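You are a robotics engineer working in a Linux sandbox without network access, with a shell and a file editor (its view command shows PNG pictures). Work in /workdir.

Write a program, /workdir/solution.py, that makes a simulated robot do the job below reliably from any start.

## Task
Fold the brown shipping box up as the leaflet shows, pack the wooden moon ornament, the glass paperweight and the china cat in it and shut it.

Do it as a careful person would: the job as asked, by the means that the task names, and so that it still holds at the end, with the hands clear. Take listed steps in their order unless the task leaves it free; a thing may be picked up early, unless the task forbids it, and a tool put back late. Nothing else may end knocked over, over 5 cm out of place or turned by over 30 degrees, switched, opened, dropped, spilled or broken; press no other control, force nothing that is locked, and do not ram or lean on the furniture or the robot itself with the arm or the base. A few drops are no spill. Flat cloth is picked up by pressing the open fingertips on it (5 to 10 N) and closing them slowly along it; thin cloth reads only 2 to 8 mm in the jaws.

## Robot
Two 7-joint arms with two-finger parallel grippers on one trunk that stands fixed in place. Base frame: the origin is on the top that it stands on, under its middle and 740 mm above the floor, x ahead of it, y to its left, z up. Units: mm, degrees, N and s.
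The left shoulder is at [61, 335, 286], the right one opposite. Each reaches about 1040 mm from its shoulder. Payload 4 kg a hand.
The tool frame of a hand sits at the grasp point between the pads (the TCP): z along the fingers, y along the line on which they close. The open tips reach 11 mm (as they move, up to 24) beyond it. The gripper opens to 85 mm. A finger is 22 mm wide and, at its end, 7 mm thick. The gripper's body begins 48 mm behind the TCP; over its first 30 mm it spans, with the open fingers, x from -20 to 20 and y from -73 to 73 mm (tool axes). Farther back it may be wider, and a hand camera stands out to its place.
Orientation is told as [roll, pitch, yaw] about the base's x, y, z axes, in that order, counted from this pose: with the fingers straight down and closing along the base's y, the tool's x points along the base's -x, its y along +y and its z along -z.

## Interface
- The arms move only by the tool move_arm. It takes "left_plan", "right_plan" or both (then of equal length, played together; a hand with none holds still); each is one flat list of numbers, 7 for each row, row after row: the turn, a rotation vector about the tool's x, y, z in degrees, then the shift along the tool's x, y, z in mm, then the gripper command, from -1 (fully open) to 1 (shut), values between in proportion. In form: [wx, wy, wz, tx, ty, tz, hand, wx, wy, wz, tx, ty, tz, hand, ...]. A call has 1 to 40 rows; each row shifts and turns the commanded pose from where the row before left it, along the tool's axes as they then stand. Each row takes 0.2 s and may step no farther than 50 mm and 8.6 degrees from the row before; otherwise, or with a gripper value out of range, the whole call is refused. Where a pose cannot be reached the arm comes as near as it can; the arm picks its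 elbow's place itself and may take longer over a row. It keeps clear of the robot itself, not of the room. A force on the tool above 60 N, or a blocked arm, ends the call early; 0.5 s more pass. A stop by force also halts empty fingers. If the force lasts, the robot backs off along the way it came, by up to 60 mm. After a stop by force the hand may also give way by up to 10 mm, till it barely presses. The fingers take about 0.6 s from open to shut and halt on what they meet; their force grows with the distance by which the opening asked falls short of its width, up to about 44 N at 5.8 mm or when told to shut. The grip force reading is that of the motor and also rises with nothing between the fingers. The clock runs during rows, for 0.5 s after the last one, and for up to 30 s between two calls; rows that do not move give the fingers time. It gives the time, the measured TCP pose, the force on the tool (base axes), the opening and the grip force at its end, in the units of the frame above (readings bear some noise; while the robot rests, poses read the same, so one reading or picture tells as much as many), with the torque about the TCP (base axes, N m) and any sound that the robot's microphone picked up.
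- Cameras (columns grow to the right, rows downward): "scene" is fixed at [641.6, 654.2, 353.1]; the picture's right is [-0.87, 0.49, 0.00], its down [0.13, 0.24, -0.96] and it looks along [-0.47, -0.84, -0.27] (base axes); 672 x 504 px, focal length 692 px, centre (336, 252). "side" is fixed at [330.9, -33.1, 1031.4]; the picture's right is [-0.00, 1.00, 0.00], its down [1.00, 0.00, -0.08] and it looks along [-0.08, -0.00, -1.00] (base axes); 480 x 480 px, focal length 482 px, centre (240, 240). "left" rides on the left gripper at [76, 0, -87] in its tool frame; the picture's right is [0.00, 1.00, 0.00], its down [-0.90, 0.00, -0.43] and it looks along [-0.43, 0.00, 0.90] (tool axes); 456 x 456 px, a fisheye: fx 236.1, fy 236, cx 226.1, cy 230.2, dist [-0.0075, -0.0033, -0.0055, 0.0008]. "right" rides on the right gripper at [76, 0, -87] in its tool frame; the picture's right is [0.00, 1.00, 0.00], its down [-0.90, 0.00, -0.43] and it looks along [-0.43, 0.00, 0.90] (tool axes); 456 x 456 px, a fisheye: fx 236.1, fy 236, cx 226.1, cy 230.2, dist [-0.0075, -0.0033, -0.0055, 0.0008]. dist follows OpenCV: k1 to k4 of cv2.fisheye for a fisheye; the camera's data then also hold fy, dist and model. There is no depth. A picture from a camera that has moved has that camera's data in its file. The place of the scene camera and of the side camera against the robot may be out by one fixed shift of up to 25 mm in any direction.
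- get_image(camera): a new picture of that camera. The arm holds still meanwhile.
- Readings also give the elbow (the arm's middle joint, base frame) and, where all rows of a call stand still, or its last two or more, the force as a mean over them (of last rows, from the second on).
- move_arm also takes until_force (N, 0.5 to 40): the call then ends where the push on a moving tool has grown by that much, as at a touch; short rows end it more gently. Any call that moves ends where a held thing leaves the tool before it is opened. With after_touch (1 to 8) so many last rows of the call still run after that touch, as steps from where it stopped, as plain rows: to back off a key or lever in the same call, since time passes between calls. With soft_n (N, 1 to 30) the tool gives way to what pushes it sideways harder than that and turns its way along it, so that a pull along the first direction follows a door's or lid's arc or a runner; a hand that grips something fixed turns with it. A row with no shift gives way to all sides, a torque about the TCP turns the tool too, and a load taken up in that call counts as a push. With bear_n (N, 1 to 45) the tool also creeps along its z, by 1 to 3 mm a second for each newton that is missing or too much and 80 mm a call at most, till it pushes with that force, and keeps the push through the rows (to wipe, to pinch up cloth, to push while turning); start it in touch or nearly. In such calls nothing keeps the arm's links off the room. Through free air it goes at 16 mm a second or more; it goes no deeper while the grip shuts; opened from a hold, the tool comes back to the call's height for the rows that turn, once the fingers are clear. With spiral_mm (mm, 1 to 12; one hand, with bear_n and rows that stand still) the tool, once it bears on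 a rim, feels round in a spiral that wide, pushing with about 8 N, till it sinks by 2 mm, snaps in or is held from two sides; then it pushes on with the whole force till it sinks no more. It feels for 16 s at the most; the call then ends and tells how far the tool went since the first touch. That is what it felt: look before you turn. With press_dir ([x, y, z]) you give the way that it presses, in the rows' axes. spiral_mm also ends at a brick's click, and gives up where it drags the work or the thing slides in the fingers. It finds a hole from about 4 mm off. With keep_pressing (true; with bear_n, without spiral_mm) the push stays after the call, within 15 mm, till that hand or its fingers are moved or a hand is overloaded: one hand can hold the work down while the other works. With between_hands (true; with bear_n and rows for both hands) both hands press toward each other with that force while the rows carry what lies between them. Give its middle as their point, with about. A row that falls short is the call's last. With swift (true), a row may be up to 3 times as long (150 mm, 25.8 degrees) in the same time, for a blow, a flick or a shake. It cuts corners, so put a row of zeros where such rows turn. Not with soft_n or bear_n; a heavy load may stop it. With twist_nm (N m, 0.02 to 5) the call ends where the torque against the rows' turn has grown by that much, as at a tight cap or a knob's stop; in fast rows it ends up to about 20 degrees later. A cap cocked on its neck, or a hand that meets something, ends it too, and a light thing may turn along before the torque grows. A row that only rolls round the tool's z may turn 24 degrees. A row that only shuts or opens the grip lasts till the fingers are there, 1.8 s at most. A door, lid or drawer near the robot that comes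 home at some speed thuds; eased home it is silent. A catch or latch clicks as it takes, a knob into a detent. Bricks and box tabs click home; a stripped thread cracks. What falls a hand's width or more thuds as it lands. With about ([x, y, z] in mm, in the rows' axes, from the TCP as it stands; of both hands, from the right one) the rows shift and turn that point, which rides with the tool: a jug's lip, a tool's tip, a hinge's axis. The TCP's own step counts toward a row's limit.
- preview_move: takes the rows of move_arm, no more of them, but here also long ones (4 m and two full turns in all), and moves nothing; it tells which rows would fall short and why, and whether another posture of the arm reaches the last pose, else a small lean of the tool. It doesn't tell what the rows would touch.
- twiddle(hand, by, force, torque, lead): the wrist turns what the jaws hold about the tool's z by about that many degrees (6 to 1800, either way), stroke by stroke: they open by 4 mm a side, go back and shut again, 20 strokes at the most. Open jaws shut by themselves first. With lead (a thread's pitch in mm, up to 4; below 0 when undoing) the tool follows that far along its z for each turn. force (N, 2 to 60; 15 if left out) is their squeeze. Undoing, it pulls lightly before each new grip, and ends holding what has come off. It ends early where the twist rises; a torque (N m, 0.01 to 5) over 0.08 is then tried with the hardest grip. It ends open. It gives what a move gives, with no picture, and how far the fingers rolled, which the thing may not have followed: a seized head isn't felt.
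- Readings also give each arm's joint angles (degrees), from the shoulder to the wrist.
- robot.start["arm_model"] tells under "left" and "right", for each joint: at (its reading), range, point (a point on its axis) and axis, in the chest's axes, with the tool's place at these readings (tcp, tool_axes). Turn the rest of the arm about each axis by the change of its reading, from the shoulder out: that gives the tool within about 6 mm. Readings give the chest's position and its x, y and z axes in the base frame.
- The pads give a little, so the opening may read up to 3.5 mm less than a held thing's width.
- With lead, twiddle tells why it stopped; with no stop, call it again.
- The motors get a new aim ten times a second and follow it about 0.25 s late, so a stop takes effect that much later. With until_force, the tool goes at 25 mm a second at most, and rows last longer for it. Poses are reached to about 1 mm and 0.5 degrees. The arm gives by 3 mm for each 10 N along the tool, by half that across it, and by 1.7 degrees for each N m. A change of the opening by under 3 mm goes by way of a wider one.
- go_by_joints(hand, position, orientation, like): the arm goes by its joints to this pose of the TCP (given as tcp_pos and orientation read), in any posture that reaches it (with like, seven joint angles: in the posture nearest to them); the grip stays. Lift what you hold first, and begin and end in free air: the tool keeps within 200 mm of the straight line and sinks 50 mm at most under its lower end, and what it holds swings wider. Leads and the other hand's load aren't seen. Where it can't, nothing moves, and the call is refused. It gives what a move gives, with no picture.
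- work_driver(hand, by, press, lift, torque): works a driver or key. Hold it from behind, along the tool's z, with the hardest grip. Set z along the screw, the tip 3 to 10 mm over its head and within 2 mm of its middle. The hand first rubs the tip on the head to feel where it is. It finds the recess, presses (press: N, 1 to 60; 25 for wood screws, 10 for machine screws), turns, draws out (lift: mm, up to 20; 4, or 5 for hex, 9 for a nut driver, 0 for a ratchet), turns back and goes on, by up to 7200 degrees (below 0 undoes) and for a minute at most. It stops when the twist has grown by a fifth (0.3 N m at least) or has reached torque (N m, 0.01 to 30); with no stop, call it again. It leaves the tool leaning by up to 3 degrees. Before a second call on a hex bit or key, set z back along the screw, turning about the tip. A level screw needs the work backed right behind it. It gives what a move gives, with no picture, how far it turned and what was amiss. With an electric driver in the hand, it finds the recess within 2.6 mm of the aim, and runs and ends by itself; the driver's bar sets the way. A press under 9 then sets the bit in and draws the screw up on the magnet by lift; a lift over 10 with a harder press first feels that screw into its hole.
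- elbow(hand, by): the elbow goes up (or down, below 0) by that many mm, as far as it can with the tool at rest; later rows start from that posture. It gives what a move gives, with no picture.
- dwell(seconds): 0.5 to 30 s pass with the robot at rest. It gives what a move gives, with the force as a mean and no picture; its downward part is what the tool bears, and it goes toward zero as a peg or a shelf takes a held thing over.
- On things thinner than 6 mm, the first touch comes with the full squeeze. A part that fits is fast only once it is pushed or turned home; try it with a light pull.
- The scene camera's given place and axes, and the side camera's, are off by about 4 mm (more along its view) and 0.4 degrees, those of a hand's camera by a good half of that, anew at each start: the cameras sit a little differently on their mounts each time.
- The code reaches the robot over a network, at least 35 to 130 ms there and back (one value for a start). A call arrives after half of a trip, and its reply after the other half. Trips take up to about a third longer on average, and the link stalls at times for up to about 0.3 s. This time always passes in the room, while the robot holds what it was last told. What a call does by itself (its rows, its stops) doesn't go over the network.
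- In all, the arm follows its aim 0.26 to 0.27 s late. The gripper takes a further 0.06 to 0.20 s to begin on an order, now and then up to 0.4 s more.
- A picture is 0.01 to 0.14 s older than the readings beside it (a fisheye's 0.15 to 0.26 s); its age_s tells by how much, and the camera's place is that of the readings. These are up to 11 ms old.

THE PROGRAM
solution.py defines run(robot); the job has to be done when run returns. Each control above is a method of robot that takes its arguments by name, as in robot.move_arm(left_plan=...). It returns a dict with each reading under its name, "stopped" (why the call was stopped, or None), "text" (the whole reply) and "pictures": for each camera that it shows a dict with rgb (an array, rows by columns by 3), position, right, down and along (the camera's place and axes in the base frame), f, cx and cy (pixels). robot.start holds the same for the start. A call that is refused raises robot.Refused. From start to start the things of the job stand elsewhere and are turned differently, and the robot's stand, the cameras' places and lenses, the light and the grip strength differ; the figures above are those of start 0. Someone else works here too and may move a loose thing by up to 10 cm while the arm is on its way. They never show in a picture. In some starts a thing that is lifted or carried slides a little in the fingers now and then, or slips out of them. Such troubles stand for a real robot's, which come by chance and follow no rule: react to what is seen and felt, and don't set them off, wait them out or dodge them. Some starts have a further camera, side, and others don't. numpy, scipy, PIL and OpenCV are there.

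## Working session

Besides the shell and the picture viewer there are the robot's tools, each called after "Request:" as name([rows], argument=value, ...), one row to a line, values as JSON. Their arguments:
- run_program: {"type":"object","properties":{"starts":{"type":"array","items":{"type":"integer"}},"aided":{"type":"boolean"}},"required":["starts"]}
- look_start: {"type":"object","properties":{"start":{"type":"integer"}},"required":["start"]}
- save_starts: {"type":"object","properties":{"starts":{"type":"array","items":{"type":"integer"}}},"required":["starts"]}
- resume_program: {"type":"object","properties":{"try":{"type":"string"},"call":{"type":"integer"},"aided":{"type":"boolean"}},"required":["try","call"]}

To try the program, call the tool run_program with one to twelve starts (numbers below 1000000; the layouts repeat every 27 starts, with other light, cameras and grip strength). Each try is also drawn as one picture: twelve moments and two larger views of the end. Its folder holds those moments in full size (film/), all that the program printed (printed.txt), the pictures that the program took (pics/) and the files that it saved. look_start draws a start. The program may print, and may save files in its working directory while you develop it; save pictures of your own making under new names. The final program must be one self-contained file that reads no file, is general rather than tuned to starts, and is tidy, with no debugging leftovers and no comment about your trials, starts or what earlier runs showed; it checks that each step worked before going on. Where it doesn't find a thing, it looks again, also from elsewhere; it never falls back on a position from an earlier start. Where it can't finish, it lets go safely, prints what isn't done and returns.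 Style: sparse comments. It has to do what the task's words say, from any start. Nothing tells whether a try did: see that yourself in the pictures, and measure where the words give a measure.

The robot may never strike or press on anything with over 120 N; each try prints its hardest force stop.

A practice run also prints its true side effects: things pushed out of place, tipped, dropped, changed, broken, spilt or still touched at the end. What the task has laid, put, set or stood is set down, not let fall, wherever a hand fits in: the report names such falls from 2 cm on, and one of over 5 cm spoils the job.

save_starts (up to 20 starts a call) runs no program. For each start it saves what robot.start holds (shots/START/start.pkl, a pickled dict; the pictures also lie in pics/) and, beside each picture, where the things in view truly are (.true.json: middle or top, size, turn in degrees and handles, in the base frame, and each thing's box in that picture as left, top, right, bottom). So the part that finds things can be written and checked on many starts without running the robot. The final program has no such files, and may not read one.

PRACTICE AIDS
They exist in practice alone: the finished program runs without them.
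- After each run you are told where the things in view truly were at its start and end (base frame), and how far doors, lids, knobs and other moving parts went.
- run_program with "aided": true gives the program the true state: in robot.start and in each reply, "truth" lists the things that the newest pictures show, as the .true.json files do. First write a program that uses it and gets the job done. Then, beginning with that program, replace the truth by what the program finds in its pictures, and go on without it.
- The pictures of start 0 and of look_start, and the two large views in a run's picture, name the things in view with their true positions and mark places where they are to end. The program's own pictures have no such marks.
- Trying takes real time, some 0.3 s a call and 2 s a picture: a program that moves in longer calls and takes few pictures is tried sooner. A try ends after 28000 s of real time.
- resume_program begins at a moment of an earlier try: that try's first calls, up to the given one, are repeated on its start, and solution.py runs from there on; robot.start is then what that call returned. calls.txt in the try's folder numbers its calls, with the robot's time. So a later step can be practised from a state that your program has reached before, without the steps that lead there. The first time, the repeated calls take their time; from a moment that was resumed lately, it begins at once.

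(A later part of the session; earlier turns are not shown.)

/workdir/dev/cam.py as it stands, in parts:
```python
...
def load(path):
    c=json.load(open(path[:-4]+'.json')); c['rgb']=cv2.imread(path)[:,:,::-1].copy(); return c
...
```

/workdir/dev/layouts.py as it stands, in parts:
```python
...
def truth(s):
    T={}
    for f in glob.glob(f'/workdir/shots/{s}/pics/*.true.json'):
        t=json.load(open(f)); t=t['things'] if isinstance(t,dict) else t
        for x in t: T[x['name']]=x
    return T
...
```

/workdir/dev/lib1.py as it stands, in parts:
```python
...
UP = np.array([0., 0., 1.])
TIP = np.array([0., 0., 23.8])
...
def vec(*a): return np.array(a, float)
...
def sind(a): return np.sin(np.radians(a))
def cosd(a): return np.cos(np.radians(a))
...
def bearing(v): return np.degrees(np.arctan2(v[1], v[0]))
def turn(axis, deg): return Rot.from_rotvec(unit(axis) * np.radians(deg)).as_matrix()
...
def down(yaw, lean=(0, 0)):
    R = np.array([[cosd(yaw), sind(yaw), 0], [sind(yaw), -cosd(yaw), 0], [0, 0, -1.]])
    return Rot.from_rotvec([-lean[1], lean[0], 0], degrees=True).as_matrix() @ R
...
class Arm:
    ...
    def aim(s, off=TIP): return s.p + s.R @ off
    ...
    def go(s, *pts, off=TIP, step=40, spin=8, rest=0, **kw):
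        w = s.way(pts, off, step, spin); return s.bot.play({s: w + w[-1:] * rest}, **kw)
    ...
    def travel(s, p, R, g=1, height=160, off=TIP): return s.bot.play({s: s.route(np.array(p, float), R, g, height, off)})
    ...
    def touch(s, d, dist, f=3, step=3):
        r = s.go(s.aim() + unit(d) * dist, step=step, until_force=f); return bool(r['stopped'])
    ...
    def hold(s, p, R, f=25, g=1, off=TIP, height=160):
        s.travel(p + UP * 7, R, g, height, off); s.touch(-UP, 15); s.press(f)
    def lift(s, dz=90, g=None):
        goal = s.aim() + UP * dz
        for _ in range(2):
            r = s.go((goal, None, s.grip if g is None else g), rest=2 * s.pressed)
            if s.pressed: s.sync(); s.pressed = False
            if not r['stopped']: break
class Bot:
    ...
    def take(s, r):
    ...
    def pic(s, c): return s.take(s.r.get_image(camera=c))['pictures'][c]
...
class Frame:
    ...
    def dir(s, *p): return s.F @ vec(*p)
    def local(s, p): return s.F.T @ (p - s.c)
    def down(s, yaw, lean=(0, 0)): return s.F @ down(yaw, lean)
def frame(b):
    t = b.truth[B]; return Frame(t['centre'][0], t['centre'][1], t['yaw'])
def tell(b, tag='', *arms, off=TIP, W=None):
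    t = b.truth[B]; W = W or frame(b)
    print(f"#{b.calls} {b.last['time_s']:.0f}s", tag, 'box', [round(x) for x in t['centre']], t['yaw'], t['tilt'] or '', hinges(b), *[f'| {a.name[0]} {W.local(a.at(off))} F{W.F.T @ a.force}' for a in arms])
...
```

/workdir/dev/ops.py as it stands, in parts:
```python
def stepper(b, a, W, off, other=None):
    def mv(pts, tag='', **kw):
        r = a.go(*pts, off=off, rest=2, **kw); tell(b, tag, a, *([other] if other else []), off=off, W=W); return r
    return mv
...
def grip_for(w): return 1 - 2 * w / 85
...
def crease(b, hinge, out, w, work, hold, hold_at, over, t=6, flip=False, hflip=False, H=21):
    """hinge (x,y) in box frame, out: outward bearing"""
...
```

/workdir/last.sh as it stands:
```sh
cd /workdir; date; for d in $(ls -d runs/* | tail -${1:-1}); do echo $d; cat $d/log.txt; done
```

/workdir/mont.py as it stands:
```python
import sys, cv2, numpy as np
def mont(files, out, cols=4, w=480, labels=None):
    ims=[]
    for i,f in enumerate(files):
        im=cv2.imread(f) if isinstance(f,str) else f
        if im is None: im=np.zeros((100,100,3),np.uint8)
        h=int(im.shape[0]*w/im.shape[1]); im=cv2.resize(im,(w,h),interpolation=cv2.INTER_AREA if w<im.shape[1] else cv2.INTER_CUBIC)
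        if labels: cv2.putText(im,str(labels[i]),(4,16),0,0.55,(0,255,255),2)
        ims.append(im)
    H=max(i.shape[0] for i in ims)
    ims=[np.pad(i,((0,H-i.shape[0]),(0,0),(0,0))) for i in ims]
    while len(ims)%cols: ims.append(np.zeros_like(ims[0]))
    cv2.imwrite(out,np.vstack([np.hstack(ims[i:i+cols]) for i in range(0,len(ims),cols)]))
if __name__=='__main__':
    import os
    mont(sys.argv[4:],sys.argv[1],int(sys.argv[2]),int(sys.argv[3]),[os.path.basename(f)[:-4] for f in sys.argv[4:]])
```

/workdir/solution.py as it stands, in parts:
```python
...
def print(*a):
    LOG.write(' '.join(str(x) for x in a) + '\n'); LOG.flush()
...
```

View /workdir/start0/pics/000_scene.png

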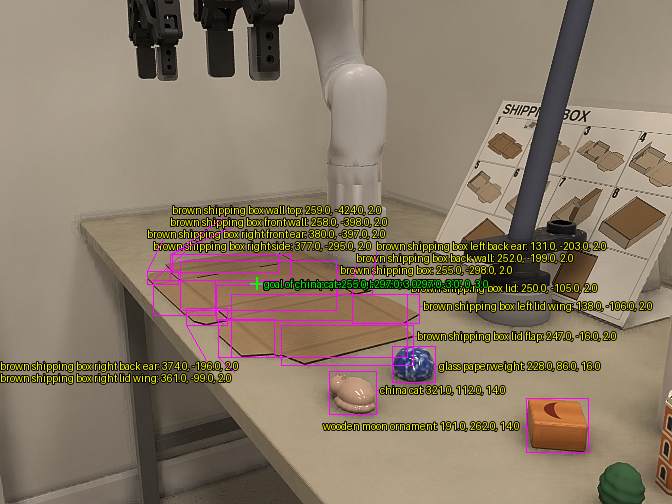

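View /workdir/start0/pics/000_side.png

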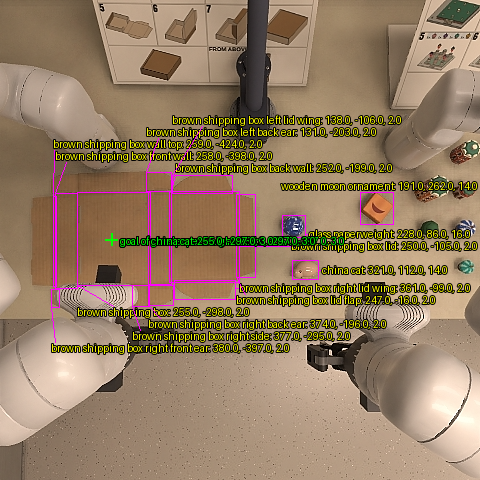

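```bash
cd /workdir; ls runs/003_start16/pics runs/004_start6/pics runs/005_start8/pics runs/005_start2/pics; cat runs/033_start17/log.txt | cut -c1-200 | tail -5;  for r in 034 035 036 037 038; do echo == $r; tail -32 runs/${r}_start17/log.txt | cut -c1-210 | sed 's/RS=9. LS=89 RBE=8. LBE=8. //' | tail -${N:-14}; done
```

```text
runs/003_start16/pics:
000_left.json
000_left.png
000_right.json
000_right.png
000_scene.json
000_scene.png
000_side.json
000_side.png

runs/004_start6/pics:
000_left.json
000_left.png
000_right.json
000_right.png
000_scene.json
000_scene.png
000_side.json
000_side.png
005_left.json
005_left.png
007_left.json
007_left.png
009_left.json
009_left.png
013_right.json
013_right.png
014_scene.json
014_scene.png
015_side.json
015_side.png

runs/005_start2/pics:
000_left.json
000_left.png
000_right.json
000_right.png
000_scene.json
000_scene.png
000_side.json
000_side.png
013_side.json
013_side.png
018_side.json
018_side.png
020_right.json
020_right.png

runs/005_start8/pics:
000_left.json
000_left.png
000_right.json
000_right.png
000_scene.json
000_scene.png
000_side.json
000_side.png
013_side.json
013_side.png
018_side.json
018_side.png
020_right.json
020_right.png
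#45 349s up box [265, -59, 2] 1.0  RS=91 LS=89 RFE=90 LFE=90 RBE=88 LBE=86 FW=89 WT=89 IW=90 FL=98 RW=102 LW=88 | r [-6.8 -1.2 23.3] F[ 3.4 -0.3  1.5] | l [-136.     3.7    5.4] F[-5.3 -3.4 41.8]
#46 352s over box [265, -59, 2] 1.0  RS=91 LS=89 RFE=90 LFE=90 RBE=88 LBE=86 FW=89 WT=89 IW=90 FL=98 RW=102 LW=172 | r [-42.9  -1.6   7.5] F[-0.5  0.2  3.3] | l [-136.     3.7    5.4] F[-4.9 -3.3 41.9
#47 358s dwell 6 box [264, -59, 2] 1.0  RS=91 LS=89 RFE=90 LFE=90 RBE=88 LBE=86 FW=89 WT=89 IW=90 FL=98 RW=102 LW=172 | r [-42.8  -1.6   7.5] F[-0.2  0.5  3.6]
#48 360s rel box [264, -59, 2] 1.0  RS=91 LS=89 RFE=90 LFE=90 RBE=88 LBE=86 FW=89 WT=89 IW=90 FL=98 RW=102 LW=102 | r [20.  -0.9 31.9] F[ 0.2 -0.1  0.2] | l [-135.8    3.8    5.4] F[-4.6 -2.7 41.8]
#50 363s  box [262, -59, 2] 1.0  RS=91 LS=89 RFE=90 LFE=90 RBE=88 LBE=86 FW=89 WT=89 IW=90 FL=98 RW=102 LW=102
== 034
#38 438s press 6 box [260, -59, 2] 0.0  FW=89 WT=89 IW=90 BW=8 FL=98 RW=102 LW=102 | l [ 30.  -22.7  41.3] F[-0.   0.1 -0.1] | r [-20.7 -54.4 108.1] F[-0.3 -0.1  0.1]
TEXT 39 ['stops so far: 1']
TEXT 40 ['stops so far: 1']
#40 442s up10 box [260, -59, 2] 0.0  FW=89 WT=89 IW=90 BW=8 FL=98 RW=102 LW=102 | l [ 30.2 -22.8  51.4] F[ 0.4 -0.2  0.2] | r [-20.7 -54.4 108.1] F[-0.2 -0.1 -0.1]
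TEXT 41 ['stops so far: 1']
#41 444s up30 box [260, -59, 2] 0.0  FW=89 WT=89 IW=90 BW=8 FL=98 RW=102 LW=102 | l [ 30.6 -22.3  70.5] F[-0.3  0.4  0.3] | r [-20.7 -54.4 108.1] F[-0.1  0.1 -0.2]
TEXT 42 ['stops so far: 1']
TEXT 43 ['the right upper arm leant on something, up to 21 N', 'stops so far: 2']
STOP 43 stopped in row 4 (right hand): the arm was blocked; the commanded pose is now the measured one
TEXT 44 ['the right upper arm leant on something, up to 49 N', 'hardest press of base, trunk or arm so far: 41 N', 'stops so far: 3']
STOP 44 stopped in row 2 (right hand): the arm was blocked (upper arm on something outside); the commanded pose is now the measured one
#44 447s  box [260, -59, 2] 0.0  FW=89 WT=89 IW=90 BW=8 FL=98 RW=102 LW=102
TEXT 45 ['the right upper arm leant on something, up to 7 N', 'hardest press of base, trunk or arm so far: 41 N', 'stops so far: 3']
#45 458s  box [260, -59, 2] 0.0  FW=89 WT=89 IW=90 BW=8 FL=98 RW=102 LW=102
== 035
#37 436s shut 25 box [257, -84, 2] -1.0  FW=89 WT=89 IW=90 BW=38 FL=95 RW=102 LW=102 | l [ 32.6 -19.6  93.1] F[ 0.1  0.3 -0.2] | r [-20.9 -55.7 109. ] F[ 0.   0.2 -0.3]
#38 438s shut 15 box [257, -84, 2] -1.0  FW=89 WT=89 IW=90 BW=38 FL=95 RW=102 LW=102 | l [ 32.9 -24.1  75. ] F[-0.2 -0.1 -0.2] | r [-20.9 -55.7 109. ] F[-0.2 -0.  -0.3]
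#39 439s shut 5 box [257, -84, 2] -1.0  FW=89 WT=89 IW=90 BW=38 FL=95 RW=102 LW=102 | l [ 31.9 -24.4  56.6] F[-0.2 -0.1  0.1] | r [-20.9 -55.7 109. ] F[ 0.1 -0.1  0.2]
#40 440s shut 0 box [257, -84, 2] -1.0  FW=89 WT=89 IW=90 BW=38 FL=95 RW=102 LW=102 | l [ 31.7 -23.9  47.5] F[ 0.1  0.1 -0.1] | r [-20.9 -55.7 109. ] F[ 0.1 -0.2 -0.6]
#41 442s press 3 box [257, -84, 2] -1.0  FW=89 WT=89 IW=90 BW=38 FL=95 RW=102 LW=102 | l [ 32.  -23.9  44.9] F[-0.1 -0.  -0.1] | r [-20.9 -55.7 109. ] F[ 0.2 -0.1  0. ]
#42 443s press 6 box [257, -84, 2] -1.0  FW=89 WT=89 IW=90 BW=38 FL=95 RW=102 LW=102 | l [ 32.8 -23.5  42.1] F[ 0.  -0.1 -0. ] | r [-20.9 -55.7 109. ] F[-0.2  0.4  0.1]
#44 448s up10 box [257, -84, 2] -1.0  FW=89 WT=89 IW=90 BW=38 FL=95 RW=102 LW=102 | l [ 32.6 -23.8  51.6] F[ 0.2 -0.1  0.1] | r [-20.9 -55.7 109. ] F[-0.1 -0.3  0.1]
#45 449s up30 box [257, -84, 2] -1.0  FW=89 WT=89 IW=90 BW=38 FL=95 RW=102 LW=102 | l [ 32.2 -22.9  70.9] F[0.4 0.1 0.4] | r [-20.9 -55.7 109. ] F[ 0.1 -0.1 -0.4]
TEXT 47 ['the right upper arm leant on something, up to 56 N']
STOP 47 stopped in row 5 (right hand): the arm was blocked (upper arm on something outside); the commanded pose is now the measured one
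TEXT 48 ['the right upper arm leant on something, up to 66 N']
STOP 48 stopped in row 2 (right hand): the arm was blocked (upper arm on something outside); the commanded pose is now the measured one
#48 453s  box [257, -84, 2] -1.0  FW=89 WT=89 IW=90 BW=38 FL=95 RW=102 LW=102
#49 463s  box [257, -84, 2] -1.0  FW=89 WT=89 IW=90 BW=38 FL=95 RW=102 LW=102
== 036
#19 409s  box [260, -57, 1] 0.0  FW=89 WT=89 IW=90 BW=81 LID=10 FL=95 RW=102 LW=102
#20 412s rel box [260, -57, 1] 0.0  FW=89 WT=89 IW=90 BW=38 FL=95 RW=102 LW=102 | l [ 46.7 237.9  85.3] F[ 0.4  0.3 -0.5] | r [-19.4  -0.    8.1] F[ 0.4  0.1 24.3]
#22 414s  box [260, -58, 2] 0.0  FW=89 WT=89 IW=90 BW=38 FL=95 RW=102 LW=102
#29 423s up box [260, -58, 2] 0.0  FW=90 WT=89 IW=90 BW=83 LID=7 FL=95 RW=102 LW=102 | l [ 42.2  84.2 174.5] F[0.3 0.4 0.1] | r [ 60.3 -73.8  47.6] F[-3.3 -2.1 19.3]
#30 424s shut 65 box [260, -58, 2] 1.0  RS=91 LS=89 RBE=90 LBE=86 FW=90 WT=89 IW=90 BW=91 LID=24 FL=95 RW=102 LW=102 | l [ 42.3  27.7 156.9] F[0.5 0.4 0.6] | r [ 60.3 -73.5  47.6] F[-3.4 -1.6 19. ]
#31 426s shut 45 box [260, -58, 2] 1.0  RS=91 LS=89 RBE=90 LBE=90 FW=90 WT=89 IW=90 BW=91 LID=44 FL=95 RW=102 LW=102 | l [ 43.3  -2.6 129.4] F[-0.3  0.6  0.7] | r [ 60.4 -73.6  47.6] F[-3.2 -2.  19.1]
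#32 427s shut 35 box [260, -57, 2] 1.0  RS=91 LS=89 RBE=90 LBE=90 FW=90 WT=89 IW=90 BW=90 LID=54 FL=95 RW=102 LW=102 | l [ 43.7 -12.1 111.1] F[0.5 0.3 1.3] | r [ 60.5 -73.5  47.6] F[-3.1 -1.6 18.8]
#33 429s shut 25 box [260, -57, 2] 1.0  RS=91 LS=89 RBE=90 LBE=90 FW=89 WT=89 IW=90 BW=90 LID=65 FL=95 RW=102 LW=102 | l [ 42.9 -19.3  93. ] F[0.1 0.  1.3] | r [ 60.5 -73.5  47.6] F[-2.9 -1.7 18.9]
#34 430s shut 15 box [260, -57, 2] 1.0  RS=91 LS=89 RBE=90 LBE=90 FW=89 WT=89 IW=90 BW=90 LID=75 FL=95 RW=102 LW=102 | l [ 42.1 -22.8  74.3] F[-0.1  0.2  1.2] | r [ 60.6 -73.5  47.6] F[-2.9 -1.6 19.2]
#35 432s shut 5 box [260, -58, 1] 1.0  RS=91 LS=89 RBE=91 LBE=90 FW=89 WT=92 IW=87 BW=91 LID=75 FL=95 RW=102 LW=102 | l [ 42.4 -23.7  73.3] F[-6.6 10.8 36.2] | r [ 60.6 -73.5  47.5] F[-2.7 -1.1 19.4]
#37 436s up10 box [261, -58, 2] 0.0  RS=91 LS=90 RBE=90 LBE=90 FW=89 WT=95 IW=84 BW=90 LID=82 FL=97 RW=102 LW=102 | l [ 41.4 -24.1  65.4] F[-0.2  0.4  1. ] | r [ 60.8 -73.7  47.7] F[-2.4 -1.6 21.3]
#38 438s up30 box [261, -58, 2] 0.0  RS=91 LS=90 RBE=89 LBE=90 FW=89 WT=95 IW=84 BW=87 LID=73 FL=97 RW=102 LW=102 | l [ 41.4 -24.1  86. ] F[-0.1  0.9  0.6] | r [ 60.8 -73.8  47.6] F[-2.7 -1.1 20.5]
#40 440s  box [261, -58, 2] 0.0  RS=91 LS=90 RBE=88 LBE=90 FW=89 WT=95 IW=84 BW=49 LID=44 FL=97 RW=102 LW=102
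#41 451s  box [261, -58, 2] 0.0  RS=91 LS=90 RBE=88 LBE=90 FW=89 WT=95 IW=84 BW=49 LID=44 FL=97 RW=102 LW=102
== 037
#17 401s up box [260, -58, 1] 0.0  FW=89 WT=89 IW=90 BW=31 LID=12 FL=95 RW=102 LW=102 | l [ 45.4 221.8 107.4] F[-0.9  2.1  1.2] | r [-19.2  -0.2   8.2] F[-0.3 -0.7 24. ]
#18 404s up box [260, -58, 1] 0.0  FW=89 WT=89 IW=90 BW=81 LID=11 FL=95 RW=102 LW=102 | l [ 46.6  82.9 174.9] F[-0.2  0.3 -0.1] | r [-19.2  -0.2   8.2] F[-0.  -0.7 24.1]
#19 409s  box [260, -58, 1] 0.0  FW=89 WT=89 IW=90 BW=81 LID=10 FL=95 RW=102 LW=102
#20 411s rel box [260, -58, 1] 0.0  FW=89 WT=89 IW=90 BW=38 FL=95 RW=102 LW=102 | l [ 45.6 236.9  86.1] F[ 0.2  0.1 -0.4] | r [-19.2  -0.2   8.2] F[ 0.2 -0.5 24.3]
#22 414s  box [259, -58, 2] 0.0  FW=89 WT=89 IW=90 BW=38 FL=95 RW=102 LW=102
#29 423s up box [260, -58, 2] 0.0  FW=90 WT=89 IW=90 BW=75 LID=6 FL=95 RW=102 LW=102 | l [ 41.5 110.5 171.8] F[-0.3  0.  -0.2] | r [ 60.8 -72.9  47.8] F[-2.8 -1.7 19.9]
#30 425s shut box [260, -58, 2] 0.0  RS=91 LS=89 RBE=90 LBE=90 FW=90 WT=89 IW=90 BW=91 LID=42 FL=95 RW=102 LW=102 | l [ 41.9  -3.7 136.1] F[0.5 0.4 0.6] | r [ 60.9 -72.8  47.8] F[-2.9 -1.2 20.4]
#33 429s shut 25 box [196, -251, 2] -24.0  FW=89 WT=88 IW=91 BW=26 LID=32 FL=98 RW=102 LW=102 | l [ 43.6 -28.5 102.5] F[2.4 4.2 5.9]
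#34 430s shut 15 box [197, -254, 2] -25.0  FW=89 WT=88 IW=91 LID=63 FL=98 RW=102 LW=102 | l [ 45.3 -35.5  88.3] F[ 3.2  9.4 16.7]
#35 432s shut 9 box [197, -257, 2] -26.0  FW=89 WT=88 IW=91 LID=62 FL=101 RW=102 LW=102 | l [ 50.4 -35.8  85.8] F[ 5.8 20.6 36.5]
#39 439s up10 box [197, -257, 2] -26.0  FW=89 WT=88 IW=91 LID=64 FL=111 RW=102 LW=102 | l [ 48.6 -39.8  87. ] F[ 7.2  9.1 20.7]
#40 440s up30 box [197, -253, 2] -25.0  FW=89 WT=88 IW=91 BW=8 LID=59 FL=105 RW=102 LW=102 | l [ 41.3 -40.9  97.7] F[0.6 1.8 2.9]
#41 441s  box [197, -253, 2] -25.0  FW=89 WT=88 IW=91 BW=15 LID=31 FL=98 RW=102 LW=102
#42 452s  box [197, -253, 2] -25.0  FW=89 WT=88 IW=91 BW=15 LID=31 FL=98 RW=102 LW=102
== 038
#29 422s up box [260, -58, 2] 0.0  FW=90 WT=89 IW=90 BW=71 LID=11 FL=98 RW=102 LW=102 | l [ 20.7 109.2 170.8] F[-0.1  0.   0.4] | r [ 59.2 -73.1  48.2] F[-3.7 -2.  19.3]
#30 424s shut box [260, -58, 2] 0.0  RS=91 LS=89 RBE=90 LBE=90 FW=90 WT=89 IW=90 BW=91 LID=44 FL=98 RW=102 LW=102 | l [ 21.4  -5.7 130.3] F[0.6 0.6 0.6] | r [ 59.3 -73.   48.2] F[-3.5 -1.9 19.1]
#31 425s shut 25 box [260, -58, 2] 0.0  RS=91 LS=89 RBE=90 LBE=90 FW=90 WT=89 IW=90 BW=90 LID=65 FL=98 RW=102 LW=102 | l [ 22.6 -30.8  97.7] F[0.2 0.8 0.3] | r [ 59.3 -72.9  48.2] F[-3.7 -1.9 19. ]
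#32 427s shut 15 box [260, -58, 2] 0.0  RS=91 LS=89 RBE=90 LBE=90 FW=90 WT=89 IW=90 BW=90 LID=75 FL=98 RW=102 LW=102 | l [ 23.5 -36.6  77.2] F[ 0.1 -0.2  1.4] | r [ 59.4 -72.8  48.2] F[-3.1 -1.  19.1]
#33 428s shut 9 box [260, -58, 2] 0.0  RS=91 LS=89 RBE=90 LBE=90 FW=90 WT=89 IW=90 BW=90 LID=83 FL=98 RW=102 LW=102 | l [ 21.9 -40.6  64.5] F[0.1 0.4 0.9] | r [ 59.4 -72.8  48.2] F[-3.2 -1.4 19.2]
#34 430s shut 3 box [260, -58, 2] 0.0  RS=91 LS=89 RBE=90 LBE=90 FW=90 WT=89 IW=90 BW=90 LID=90 FL=98 RW=102 LW=102 | l [ 21.8 -42.2  52.6] F[0.2 0.6 1. ] | r [ 59.5 -72.8  48.2] F[-3.  -1.3 18.8]
#35 431s press 90 -3 box [260, -58, 2] 0.0  RS=91 LS=89 RBE=90 LBE=90 FW=90 WT=89 IW=90 BW=90 LID=92 FL=98 RW=102 LW=102 | l [ 21.7 -43.8  49.1] F[0.4 0.1 1.1] | r [ 59.5 -72.8  48.2] F[-2.7 -1.1 18.7]
#36 432s press 90 0 box [260, -58, 2] 0.0  RS=91 LS=89 RBE=90 LBE=90 FW=90 WT=89 IW=90 BW=91 LID=92 FL=98 RW=102 LW=102 | l [ 21.7 -43.8  48.7] F[-0.3  1.5  6.5] | r [ 59.8 -72.9  48.1] F[-3.1 -1.3 18.8]
#37 433s press 90 3 box [260, -58, 2] 0.0  RS=91 LS=89 RBE=90 LBE=90 FW=90 WT=89 IW=90 BW=91 LID=92 FL=98 RW=102 LW=102 | l [ 22.  -43.9  48.4] F[-1.6  3.  12.6] | r [ 59.8 -72.9  48.1] F[-2.8 -1.7 18.6]
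#38 434s press 93 5 box [260, -58, 2] 0.0  RS=91 LS=89 RBE=91 LBE=90 FW=90 WT=89 IW=90 BW=91 LID=92 FL=98 RW=102 LW=102 | l [ 22.2 -44.4  48.2] F[-2.5  7.3 18. ] | r [ 59.8 -72.9  48.1] F[-3.  -1.5 18.8]
#42 441s up10 box [261, -58, 2] 0.0  RS=91 LS=90 RBE=90 LBE=90 FW=90 WT=89 IW=90 BW=90 LID=92 FL=98 RW=102 LW=102 | l [ 21.7 -46.5  50.6] F[-0.4 -0.2  0.6] | r [ 60.1 -73.1  48.1] F[-2.7 -1.7 19. ]
#43 442s up30 box [261, -58, 2] 0.0  RS=91 LS=90 RBE=89 LBE=90 FW=90 WT=89 IW=90 BW=86 LID=85 FL=98 RW=102 LW=102 | l [ 22.4 -46.   70.1] F[-0.3  0.2  1.2] | r [ 60.2 -73.   48.1] F[-2.3 -1.9 18.9]
#45 447s  box [261, -58, 2] 0.0  RS=91 LS=90 RBE=88 LBE=90 FW=89 WT=88 IW=90 BW=51 LID=55 FL=98 RW=102 LW=102
#46 457s  box [261, -58, 2] 0.0  RS=91 LS=90 RBE=88 LBE=90 FW=89 WT=88 IW=90 BW=51 LID=55 FL=98 RW=102 LW=102
```

```bash
cd /workdir; cat runs/038_start17/solution.py | sed -n '/^def back_up/,$p'; python3 - <<'E'
import json,glob
t=json.load(open(glob.glob('/workdir/shots/17/pics/*side*.true.json')[0]))
t=t['things'] if isinstance(t,dict) else t
for x in t:
    if x['name'].startswith('brown') and ('lid' in x['name'] or x['name']=='brown shipping box') or 'cat' in x['name']: print(x)
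E
```

```text
def back_up(b, work, hold, x=45):
    W = frame(b); X = W.dir(1, 0, 0)
    hold.hold(W(-20, -10, 3), W.down(-90, (0, -15)), 25)
    R0 = W.down(0, (0, -8)); off = vec(0, 0, 14); H = W(x, 76.5, 1.5)
    p0 = W(x, 262, 20)
    work.travel(p0 + UP * 50, R0, grip_for(30), 130, off); work.go(p0, off=off, step=12)
    work.go((p0, R0, 1), off=off, rest=3); tell(b, f'pinch {work.gap}', work, off=off)
    mv = stepper(b, work, W, off)
    Q = lambda t: (H + turn(X, t) @ (p0 - H) * (1 - t / 5000), turn(X, t * 1.25) @ R0)
    mv([Q(t) for t in range(4, 37, 4)], 'lift')
    b.take(b.r.dwell(seconds=3))
    mv([Q(t) for t in range(32, 15, -4)], 'lower')
    work.go((work.aim(), None, grip_for(30)), rest=3); work.go(work.aim() - work.R[:, 2] * 50); tell(b, 'free')
    T = lambda l: W.down(90, (0, l)); off = T(0).T @ W.dir(0, -11, 0) + TIP
    C = lambda t, dz=-15: W(x, 76.5 + 189 * cosd(t), 1.5 + 189 * sind(t) + dz)
    work.travel(W(x, 280, 10), T(0), 1, 140, off); mv = stepper(b, work, W, off, hold)
    mv([C(t) for t in (7, 12, 17, 23, 30, 40)], 'up'); mv([(C(t), T(t / 6)) for t in (50, 60, 70, 80, 88)], 'up')
    b.take(b.r.dwell(seconds=5)); tell(b)
    mv([(C(t), T(max(0, t - 40) / 4)) for t in (80, 70, 60, 50, 40, 32)], 'rel')
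    work.go(work.aim() + W.dir(0, 15, 60)); hold.lift(100); tell(b)
def shut(b, work, hold, x=20):
    W = frame(b)
    T = lambda l: W.down(90, (0, l)); off = T(0).T @ W.dir(0, -11, 0) + TIP
    Rh = W.down(-90, (0, -12)); oh = W.down(-90).T @ W.dir(0, 11, 0) + TIP
    hold.hold(W(60, -74, 48), Rh, 20, off=oh, height=100)
    C = lambda t, dz=-15: W(x, 76.5 + 189 * cosd(t), 1.5 + 189 * sind(t) + dz)
    work.travel(C(30) + W.dir(0, 10, 0), T(0), 1, 200, off); mv = stepper(b, work, W, off, hold)
    mv([(C(t), T(t / 6)) for t in (40, 50, 60, 70, 80)], 'up')
    A = lambda a, bw=88, r=120, d=0: (W(x, 76.5 + 45 * cosd(bw) - r * cosd(a) - (d - 1.5) * sind(a), 1.5 + 45 * sind(bw) + r * sind(a) + (1.5 - d) * cosd(a)), T(15))
    mv([A(a) for a in (95, 85, 75, 65, 55, 45)], 'shut')
    for As in ((35, 25), (20, 15), (12, 9), (6, 3)):
        mv([A(a) for a in As], f'shut {As[-1]}')
        if np.linalg.norm(work.force) > 25: break
    for bw, d in ((90, -3), (90, 0), (90, 3), (93, 5)):
        if np.linalg.norm(work.force) > 25: break
        mv([A(0, bw, 120, d)], f'press {bw} {d}')
    b.take(b.r.dwell(seconds=5)); b.pic('left'); b.pic('right')
    mv([work.aim(off) + UP * 10], 'up10'); mv([work.aim(off) + UP * 20], 'up30')
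    work.go(work.aim() + UP * 130, step=12); hold.lift(80); tell(b)
    b.take(b.r.dwell(seconds=10)); tell(b)
def run(robot):
    b = Bot(robot); tell(b); L, R = b.left, b.right
    W = frame(b); L.lift(60); R.lift(60); R.travel(W(0, -100, 180), W.down(-90)); L.travel(W(120, 260, 200), W.down(0))
    back_up(b, L, R)
    b.pic('left'); b.pic('right')
    shut(b, L, R)
    b.pic('left'); b.pic('right')
{'name': 'brown shipping box', 'centre': [184.0, 147.0, 2.0], 'size': [198.0, 153.0, 3.0], 'yaw': -10.0, 'tilt': 0, 'foot_top_z': [0.0, 3.0], 'box': [82, 244, 202, 370]}
{'name': 'china cat', 'centre': [261.0, 494.0, 14.0], 'size': [55.0, 40.0, 27.0], 'yaw': 14.0, 'tilt': 0, 'foot_top_z': [0.0, 28.0], 'box': [272, 195, 299, 217]}
{'name': 'brown shipping box lid flap', 'centre': [232.0, 426.0, 2.0], 'handles': [[234.0, 437.0, 2.0]], 'moves': 'turns', 'axis': [0.99, -0.17, 0.0], 'pivot': [229.0, 408.0, 2.0], 'now': 0.0, 'shut_open': [90.0, 0.0], 'box': [221, 187, 284, 260]}
{'name': 'brown shipping box right lid wing', 'centre': [328.0, 322.0, 2.0], 'handles': [[341.0, 330.0, 2.0]], 'moves': 'turns', 'axis': [-0.17, -0.99, 0.0], 'pivot': [310.0, 322.0, 2.0], 'now': 0.0, 'shut_open': [90.0, 0.0], 'box': [222, 265, 278, 308]}
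{'name': 'brown shipping box lid', 'centre': [217.0, 338.0, 2.0], 'moves': 'turns', 'axis': [0.99, -0.17, 0.0], 'pivot': [205.0, 267.0, 2.0], 'now': 0.0, 'shut_open': [90.0, 0.0], 'box': [164, 191, 275, 306]}
```

```bash
cd /workdir; cat > dev/ops2.py <<'E'
def back_up(b, work, hold, x=45):
    W = frame(b); X = W.dir(1, 0, 0)
    hold.hold(W(-20, -30, 3), W.down(-90, (0, -12)), 25)
    R0 = W.down(0, (0, -8)); off = vec(0, 0, 14); H = W(x, 76.5, 1.5)
    p0 = W(x, 261, 20)
    work.travel(p0 + UP * 50, R0, grip_for(30), 130, off); work.go(p0, off=off, step=12)
    work.go((p0, R0, 1), off=off, rest=3); tell(b, f'pinch {work.gap}', work, off=off)
    mv = stepper(b, work, W, off)
    Q = lambda t: (H + turn(X, t) @ (p0 - H) * (1 + t / 1500), turn(X, t * .9) @ R0)
    mv([Q(t) for t in range(4, 37, 4)], 'lift')
    b.take(b.r.dwell(seconds=3))
    mv([Q(t) for t in range(32, 15, -4)], 'lower')
    work.go((work.aim(), None, grip_for(30)), rest=3); work.go(work.aim() - work.R[:, 2] * 50); tell(b, 'free')
    T = lambda l: W.down(90, (0, l)); off = T(0).T @ W.dir(0, -11, 0) + TIP
    C = lambda t, dz=-15: W(x, 76.5 + 189 * cosd(t), 1.5 + 189 * sind(t) + dz)
    work.travel(W(x, 280, 10), T(0), 1, 140, off); mv = stepper(b, work, W, off, hold)
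    mv([C(t) for t in (7, 12, 17, 23, 30, 40)], 'up'); mv([(C(t), T(t / 6)) for t in (50, 60, 70, 80, 88, 94)], 'up')
    b.take(b.r.dwell(seconds=5)); tell(b)
    mv([(C(t), T(max(0, t - 40) / 4)) for t in (80, 70, 60, 50, 40, 32)], 'rel')
    work.go(work.aim() + W.dir(0, 15, 60)); hold.lift(100); tell(b)
def pack(b, a, name, x):
    W = frame(b); t = b.truth[name]; Z = np.zeros(3); p = vec(*t['centre'][:2], 16)
    h = bearing(p - a.shoulder); yaw = h + (t['yaw'] - h + 90) % 180 - 90
    a.travel(p + UP * 50, down(yaw), grip_for(75), 260, Z); b.pic(a.name); a.go(p + UP * 6, off=Z, step=15)
    a.go((a.aim(Z), None, 1), off=Z, rest=4); g = a.gap
    a.go(a.aim() + UP * 60, rest=4); print(name, t, 'gap', g, a.gap, a.force)
    a.travel(W(x, 0, 60), W.down(0), 1, 260, Z); a.go(W(x, 0, 32), off=Z, step=15); a.touch(-UP, 15, 2)
    tell(b, 'set', a, off=Z)
    a.go((a.aim(), None, grip_for(g + 12)), rest=4); a.lift(100); print(W.local(np.array(b.truth[name]['centre'])))
def preclose(b, work, hold, x=20, last=48):
    W = frame(b)
    T = lambda l: W.down(90, (0, l)); off = T(0).T @ W.dir(0, -11, 0) + TIP
    Rh = W.down(-90, (0, -12)); oh = W.down(-90).T @ W.dir(0, 11, 0) + TIP
    hold.hold(W(30, -74, 48), Rh, 20, off=oh, height=120)
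    C = lambda t, dz=-15: W(x, 76.5 + 189 * cosd(t), 1.5 + 189 * sind(t) + dz)
    work.travel(C(30) + W.dir(0, 10, 0), T(0), 1, 260, off); mv = stepper(b, work, W, off, hold)
    mv([(C(t), T(t / 6)) for t in (40, 50, 60, 70, 80)], 'up')
    A = lambda a, bw=88, r=120, d=0: (W(x, 76.5 + 45 * cosd(bw) - r * cosd(a) - (d - 1.5) * sind(a), 1.5 + 45 * sind(bw) + r * sind(a) + (1.5 - d) * cosd(a)), T(15))
    mv([A(a) for a in (95, 85, 75, 65, 55, last)], 'shut')
    for a in (40, 35, 30):
        mv([A(a)], 'more')
        if np.linalg.norm(work.force) > 4: break
    b.take(b.r.dwell(seconds=5))
    mv([A(a) for a in (45, 55, 65, 75, 85, 95, 105)] + [(C(60), T(10))], 'rel')
    work.go(work.aim() + W.dir(0, 15, 60)); hold.lift(100); tell(b)
E
cat > dev/e13.py <<'E'
def run(robot):
    b = Bot(robot); tell(b); L, R = b.left, b.right
    W = frame(b); L.lift(80); L.travel(W(170, 260, 200), W.down(0)); R.lift(60)
    crease(b, (94.6, 205), 0, 37.4, L, R, (-140, 0), 85, t=1)
    crease(b, (-94.6, 205), 180, 37.4, R, L, (-140, 0), 85, t=1)
    W = frame(b); L.travel(W(100, 330, 200), W.down(90))
    crease(b, (45, 264.6), 90, 38.4, L, R, (-125, 0), 171)
    W = frame(b); L.lift(60); R.lift(60)
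    back_up(b, L, R)
    R.travel(W(160, -200, 200), W.down(-90))
    b.pic('side')
    for n, x in (('china cat', 56), ('wooden moon ornament', -58), ('glass paperweight', -3)): pack(b, L, n, x)
    b.pic('left'); tell(b)
    preclose(b, L, R)
    b.pic('left'); b.pic('right')
E
cd dev; sed -i 's/for u in (-8, -3, 0, 3, 6, 9, 12, 25): mv(\[P(u, 24, 0)\], .rel.)/mv([P(u, 24, 0) for u in (6, 12, 20, 30, 40)], "rel")/' ops.py; grep -n '"rel"' ops.py; cat lib1.py ops.py ops2.py e13.py > ../solution.py; python3 -c "
import sys; sys.path.insert(0,'.')
from layouts import *
for n,t in truth(17).items():
    if not n.startswith('brown'): print(t)"
```

```text
112:        mv([P(u, 24, 0) for u in (6, 12, 20, 30, 40)], "rel")
{'name': 'wooden moon ornament', 'centre': [158.0, 597.0, 14.0], 'size': [48.0, 48.0, 28.0], 'yaw': -8.0, 'tilt': 0, 'foot_top_z': [0.0, 28.0], 'box': [246, 10, 285, 42]}
{'name': 'glass paperweight', 'centre': [352.0, 532.0, 16.0], 'size': [48.0, 48.0, 31.0], 'yaw': -74.0, 'tilt': 0, 'foot_top_z': [0.0, 31.0], 'box': [211, 112, 240, 140]}
{'name': 'china cat', 'centre': [261.0, 494.0, 14.0], 'size': [55.0, 40.0, 27.0], 'yaw': 14.0, 'tilt': 0, 'foot_top_z': [0.0, 28.0], 'box': [188, 60, 216, 92]}
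{'name': 'model tree', 'centre': [235.0, 770.0, 22.0], 'size': [32.0, 32.0, 44.0], 'yaw': 90.0, 'tilt': 0, 'foot_top_z': [0.0, 44.0], 'box': [343, 64, 371, 89]}
```

Request:
resume_program(try="032_start17", call=123, aided=true)

```text
start 17: the program ran to its end; ended at 505 s after 117 calls; force stops 0; side effects: none; picture: runs/040_start17/film.png
truly, at the start (base frame, mm): brown shipping box middle [184.0, 147.0, 2.0], turned -10.0 degrees; wooden moon ornament middle [158.0, 597.0, 14.0], turned -8.0 degrees; brown shipping box inside top [184.0, 149.0, 3.0], turned -10.0 degrees; glass paperweight middle [352.0, 532.0, 16.0], turned -74.0 degrees; china cat middle [261.0, 494.0, 14.0], turned 14.0 degrees; brown shipping box right front ear middle [286.0, 26.0, 2.0], turned to -0.0 degrees (shut 90.0, open 0.0); brown shipping box right side middle [304.0, 127.0, 2.0], turned to 0.0 degrees (shut 90.0, open 0.0); brown shipping box front wall middle [167.0, 50.0, 2.0], turned to -0.0 degrees (shut 90.0, open 0.0); brown shipping box wall top middle [163.0, 24.0, 2.0], turned to -0.0 degrees (shut 90.0, open 0.0); brown shipping box inner wall middle [158.0, -1.0, 2.0], turned to 0.0 degrees (shut 90.0, open 0.0); brown shipping box right back ear middle [321.0, 224.0, 2.0], turned to 0.0 degrees (shut 90.0, open 0.0); brown shipping box lid flap middle [232.0, 426.0, 2.0], turned to 0.0 degrees (shut 90.0, open 0.0); brown shipping box right lid wing middle [328.0, 322.0, 2.0], turned to 0.0 degrees (shut 90.0, open 0.0); brown shipping box back wall middle [201.0, 245.0, 2.0], turned to -0.0 degrees (shut 90.0, open 0.0); model tree middle [235.0, 770.0, 22.0], turned 90.0 degrees; brown shipping box lid middle [217.0, 338.0,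 2.0], turned to 0.0 degrees (shut 90.0, open 0.0)
truly, at the end (base frame, mm): brown shipping box middle [263.0, -58.0, 2.0], turned 1.0 degrees; wooden moon ornament middle [204.0, -59.0, 17.0], turned 1.0 degrees; brown shipping box inside top [263.0, -57.0, 3.0], turned 1.0 degrees; glass paperweight middle [361.0, 586.0, 16.0], turned -68.0 degrees; china cat middle [316.0, -54.0, 17.0], turned -3.0 degrees; brown shipping box lid flap middle [261.0, 56.0, 177.0], turned to 95.3 degrees (shut 90.0, open 0.0); brown shipping box wall top middle [264.0, -132.0, 47.0], turned to 88.4 degrees (shut 90.0, open 0.0); brown shipping box front wall middle [264.0, -135.0, 24.0], turned to 89.3 degrees (shut 90.0, open 0.0); brown shipping box inner wall middle [264.0, -128.0, 25.0], turned to 90.7 degrees (shut 90.0, open 0.0); brown shipping box lid middle [261.0, 61.0, 106.0], turned to 31.5 degrees (shut 90.0, open 0.0); brown shipping box right lid wing middle [370.0, 54.0, 110.0], turned to 35.4 degrees (shut 90.0, open 0.0); brown shipping box right side middle [362.0, -57.0, 24.0], turned to 91.1 degrees (shut 90.0, open 0.0); brown shipping box left lid wing middle [153.0, 50.0, 110.0], turned to 34.8 degrees (shut 90.0, open 0.0); brown shipping box left side middle [164.0, -60.0, 24.0], turned to 89.2 degrees (shut 90.0, open 0.0); brown shipping box right back ear middle [335.0, 17.0, 23.0], turned to 88.2 degrees (shut 90.0, open 0.0); brown shipping box back wall middle [261.0, 33.0, 18.0], turned to 48.2 degrees (shut 90.0, open 0.0)
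truly, parts that move: brown shipping box right front ear turns from 90 (shut) to 0 (open) degrees: -0 at the start, -0 to -0 on the way, -0 at the end; brown shipping box right side turns from 90 (shut) to 0 (open) degrees: 0 at the start, 0 to 91.2 on the way, 91.1 at the end; brown shipping box front wall turns from 90 (shut) to 0 (open) degrees: -0 at the start, -0 to 90.6 on the way, 89.3 at the end; brown shipping box wall top turns from 90 (shut) to 0 (open) degrees: -0 at the start, -0 to 88.7 on the way, 88.4 at the end; brown shipping box inner wall turns from 90 (shut) to 0 (open) degrees: 0 at the start, 0 to 90.7 on the way, 90.7 at the end; brown shipping box right back ear turns from 90 (shut) to 0 (open) degrees: 0 at the start, 0 to 92.7 on the way, 88.2 at the end; brown shipping box lid flap turns from 90 (shut) to 0 (open) degrees: 0 at the start, 0 to 172 on the way, 95.3 at the end; brown shipping box right lid wing turns from 90 (shut) to 0 (open) degrees: 0 at the start, 0 to 92.2 on the way, 35.4 at the end
```

```bash
cd /workdir; ./last.sh | cut -c1-230 | sed 's/RS=9. LS=89 //; s/FW=.. WT=.. IW=.. //' | grep -v -E ' (in|arc|more) box' ; tail -3 runs/040_start17/calls.txt; ls runs/040_start17/pics
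```

```text
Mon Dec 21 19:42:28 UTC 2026
runs/040_start17
#0 254s  box [259, -56, 2] 0.0  RBE=88 LBE=86 FW=89 WT=89 IW=90
#13 283s up box [252, -53, 2] -1.0  RBE=88 LBE=86 RW=92 | l [-4.1 -0.3 25. ] F[ 5.4 -0.2  1.7] | r [-134.6    0.5    5.7] F[ -7.8 -11.   42.4]
#14 284s over box [252, -53, 2] -1.0  RBE=88 LBE=86 RW=85 | l [ 0.2 -0.3 23.3] F[ 2.  -0.2 -0.2] | r [-134.6    0.6    5.7] F[ -7.6 -10.6  42.5]
#15 286s dwell 1 box [252, -53, 2] -1.0  RBE=88 LBE=86 RW=85 | l [ 0.2 -0.3 23.3] F[ 2.3  0.7 -0.7]
#16 288s rel box [252, -53, 2] -1.0  RBE=88 LBE=86 RW=46 | l [40.5 -0.4 23.1] F[-0.   0.  -0.1] | r [-134.6    0.7    5.7] F[ -7.3 -10.5  42.4]
#18 290s  box [252, -54, 2] -1.0  RBE=88 LBE=86 RW=46
#29 310s up box [260, -55, 2] -1.0  RBE=88 LBE=86 RW=46 LW=92 | r [-7.6 -0.2 25.2] F[ 5.  -0.4  1. ] | l [-137.3    1.8    5.2] F[-5.2 -3.5 41.6]
#30 311s over box [260, -55, 2] -1.0  RBE=88 LBE=86 RW=46 LW=79 | r [ 0.5  0.1 24.7] F[ 2.4 -0.8 -1.1] | l [-137.3    1.8    5.2] F[-5.3 -3.3 41.5]
#31 312s dwell 1 box [260, -55, 2] -1.0  RBE=88 LBE=86 RW=46 LW=79 | r [ 0.5  0.1 24.7] F[ 2.3 -0.8 -1. ]
#32 314s rel box [260, -55, 2] -1.0  RBE=88 LBE=86 RW=46 LW=46 | r [39.7 -0.8 25. ] F[ 0.1 -0.2 -0.2] | l [-137.2    1.9    5.2] F[-5.3 -3.2 41.9]
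#34 317s  box [258, -55, 2] -1.0  RBE=88 LBE=86 RW=46 LW=46
#44 343s up box [262, -59, 2] 1.0  RBE=88 LBE=86 FL=93 RW=46 LW=46 | l [-2.2  0.2 24.8] F[ 5.  -0.8  1.2] | r [-115.9   -2.2    5.8] F[-12.9   5.8  43.9]
#45 346s over box [262, -59, 2] 1.0  RBE=88 LBE=86 FL=172 RW=46 LW=46 | l [-43.8  -0.3   7.8] F[-1.3  0.6  3.5] | r [-115.8   -2.2    5.8] F[-13.1   5.7  43.7]
#46 352s dwell 6 box [263, -58, 2] 1.0  RBE=88 LBE=86 FL=172 RW=46 LW=45 | l [-43.5  -0.4   7.8] F[-1.1  0.8  3.7]
#47 354s rel box [263, -58, 2] 1.0  RBE=88 LBE=86 FL=102 RW=46 LW=45 | l [21.6  0.5 32.4] F[ 0.4  0.1 -0.3] | r [-115.3   -2.4    5.9] F[-12.1   5.5  43.5]
#49 357s  box [262, -59, 2] 1.0  RBE=88 LBE=86 FL=102 RW=46 LW=45
#57 372s pinch 2.9 box [262, -59, 2] 1.0  RBE=88 LBE=86 FL=97 RW=46 LW=45 | l [ 44.7 262.5  21. ] F[-0.8 -2.1 -0.1]
#58 375s lift box [263, -58, 3] 1.0 1 RBE=88 LBE=86 BW=27 LID=10 FL=92 RW=46 LW=45 | l [ 44.4 219.2 126.5] F[-1.5 -5.6 -4.7]
#60 380s lower box [263, -57, 2] 1.0  RBE=88 LBE=86 BW=14 LID=2 FL=95 RW=46 LW=45 | l [ 44.2 252.2  71.3] F[-1.1 -3.1 -1.5]
#62 383s free box [263, -57, 2] 1.0  RBE=88 LBE=86 BW=8 LID=-1 FL=95 RW=46 LW=45
#64 389s up box [263, -57, 2] 1.0  RBE=88 LBE=86 BW=27 LID=14 FL=95 RW=46 LW=45 | l [ 43.4 226.7 109.3] F[-0.2  4.7  3.2] | r [-20.5 -18.2   7.3] F[-0.3  0.9 24.8]
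#65 392s up box [263, -57, 2] 1.0  RBE=89 LBE=89 BW=86 LID=11 FL=95 RW=46 LW=45 | l [ 44.6  67.8 176.4] F[-0.   0.6  0. ] | r [-20.5 -18.2   7.3] F[-0.4  0.4 25.2]
#66 397s  box [263, -57, 2] 1.0  RBE=89 LBE=89 BW=87 LID=10 FL=95 RW=46 LW=45
#67 400s rel box [263, -57, 2] 1.0  RBE=88 LBE=86 BW=41 FL=95 RW=46 LW=45 | l [ 44.1 240.2  87.1] F[ 0.2  0.3 -0.3] | r [-20.5 -18.3   7.3] F[-0.5  0.6 24.6]
#69 403s  box [263, -58, 2] 1.0  RBE=88 LBE=86 BW=41 FL=95 RW=46 LW=45
china cat {'name': 'china cat', 'centre': [261.0, 494.0, 14.0], 'size': [55.0, 40.0, 27.0], 'yaw': 14.0, 'tilt': 0, 'foot_top_z': [0.0, 28.0]} gap 39.1 39.1 [-0.4 -0.1  0.5]
#79 423s set box [263, -58, 2] 1.0  RBE=88 LBE=86 BW=41 FL=95 RW=46 LW=45 | l [55.   4.1 28.9] F[-0.4  0.8 -0.1]
[53.1  4.1 17. ]
wooden moon ornament {'name': 'wooden moon ornament', 'centre': [158.0, 597.0, 14.0], 'size': [48.0, 48.0, 28.0], 'yaw': -8.0, 'tilt': 0, 'foot_top_z': [0.0, 28.0]} gap 48.1 48.1 [ 0.  -0.1  0.1]
#89 447s set box [263, -58, 2] 1.0  RBE=88 LBE=86 BW=41 FL=95 RW=46 LW=45 | l [-58.1   0.1  24.7] F[-0.3  0.4  0.7]
[-59.   0.  17.]
glass paperweight {'name': 'glass paperweight', 'centre': [352.0, 532.0, 16.0], 'size': [48.0, 48.0, 31.0], 'yaw': -74.0, 'tilt': 0, 'foot_top_z': [0.0, 31.0]} gap 0.1 0.1 [-0.2  0.2  0.5]
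RESYNC 97 left 6.0 0.3 [ 75.8  37.7  19.3 106.4 -18.4  38.9 -47. ] []
#99 473s set box [263, -58, 2] 1.0  RBE=88 LBE=86 BW=41 FL=95 RW=46 LW=45 | l [-5.6  3.7 26.9] F[-0.8  0.4  0.7]
[109.2 642.2  16. ]
#102 476s  box [263, -59, 2] 1.0  RBE=88 LBE=86 BW=40 FL=95 RW=46 LW=45
#107 487s up box [263, -58, 2] 1.0  RBE=89 LBE=86 BW=76 LID=5 FL=95 RW=46 LW=45 | l [ 19.9 109.9 170. ] F[-0.  -0.4 -0.2] | r [ 30.2 -71.1  48.1] F[-0.6 -1.8 19.8]
#108 490s shut box [263, -58, 2] 1.0  RBE=90 LBE=86 BW=91 LID=40 FL=95 RW=46 LW=45 | l [ 18.9   1.4 135.3] F[0.5 0.8 0.2] | r [ 30.2 -71.1  48.1] F[-0.6 -2.  19.6]
#113 502s rel box [263, -58, 2] 1.0  RBE=88 LBE=86 BW=49 LID=32 FL=95 RW=35 LW=35 | l [ 18.8 173.  150.3] F[0.2 0.5 0. ] | r [ 30.3 -71.   48.1] F[-0.7 -1.5 19.5]
#115 504s  box [263, -58, 2] 1.0  RBE=88 LBE=86 BW=48 LID=32 FL=95 RW=35 LW=35
238 504.4 s move_arm
239 504.4 s get_image
240 504.5 s get_image
237_side.json
237_side.png
239_left.json
239_left.png
250_left.json
250_left.png
261_left.json
261_left.png
271_left.json
271_left.png
286_left.json
286_left.png
287_right.json
287_right.png
```

```bash
cd /workdir; python3 mont.py m1.png 3 456 runs/040_start17/pics/{237_side,239_left,250_left,261_left,271_left,286_left}.png
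```

```text
(no output)
```

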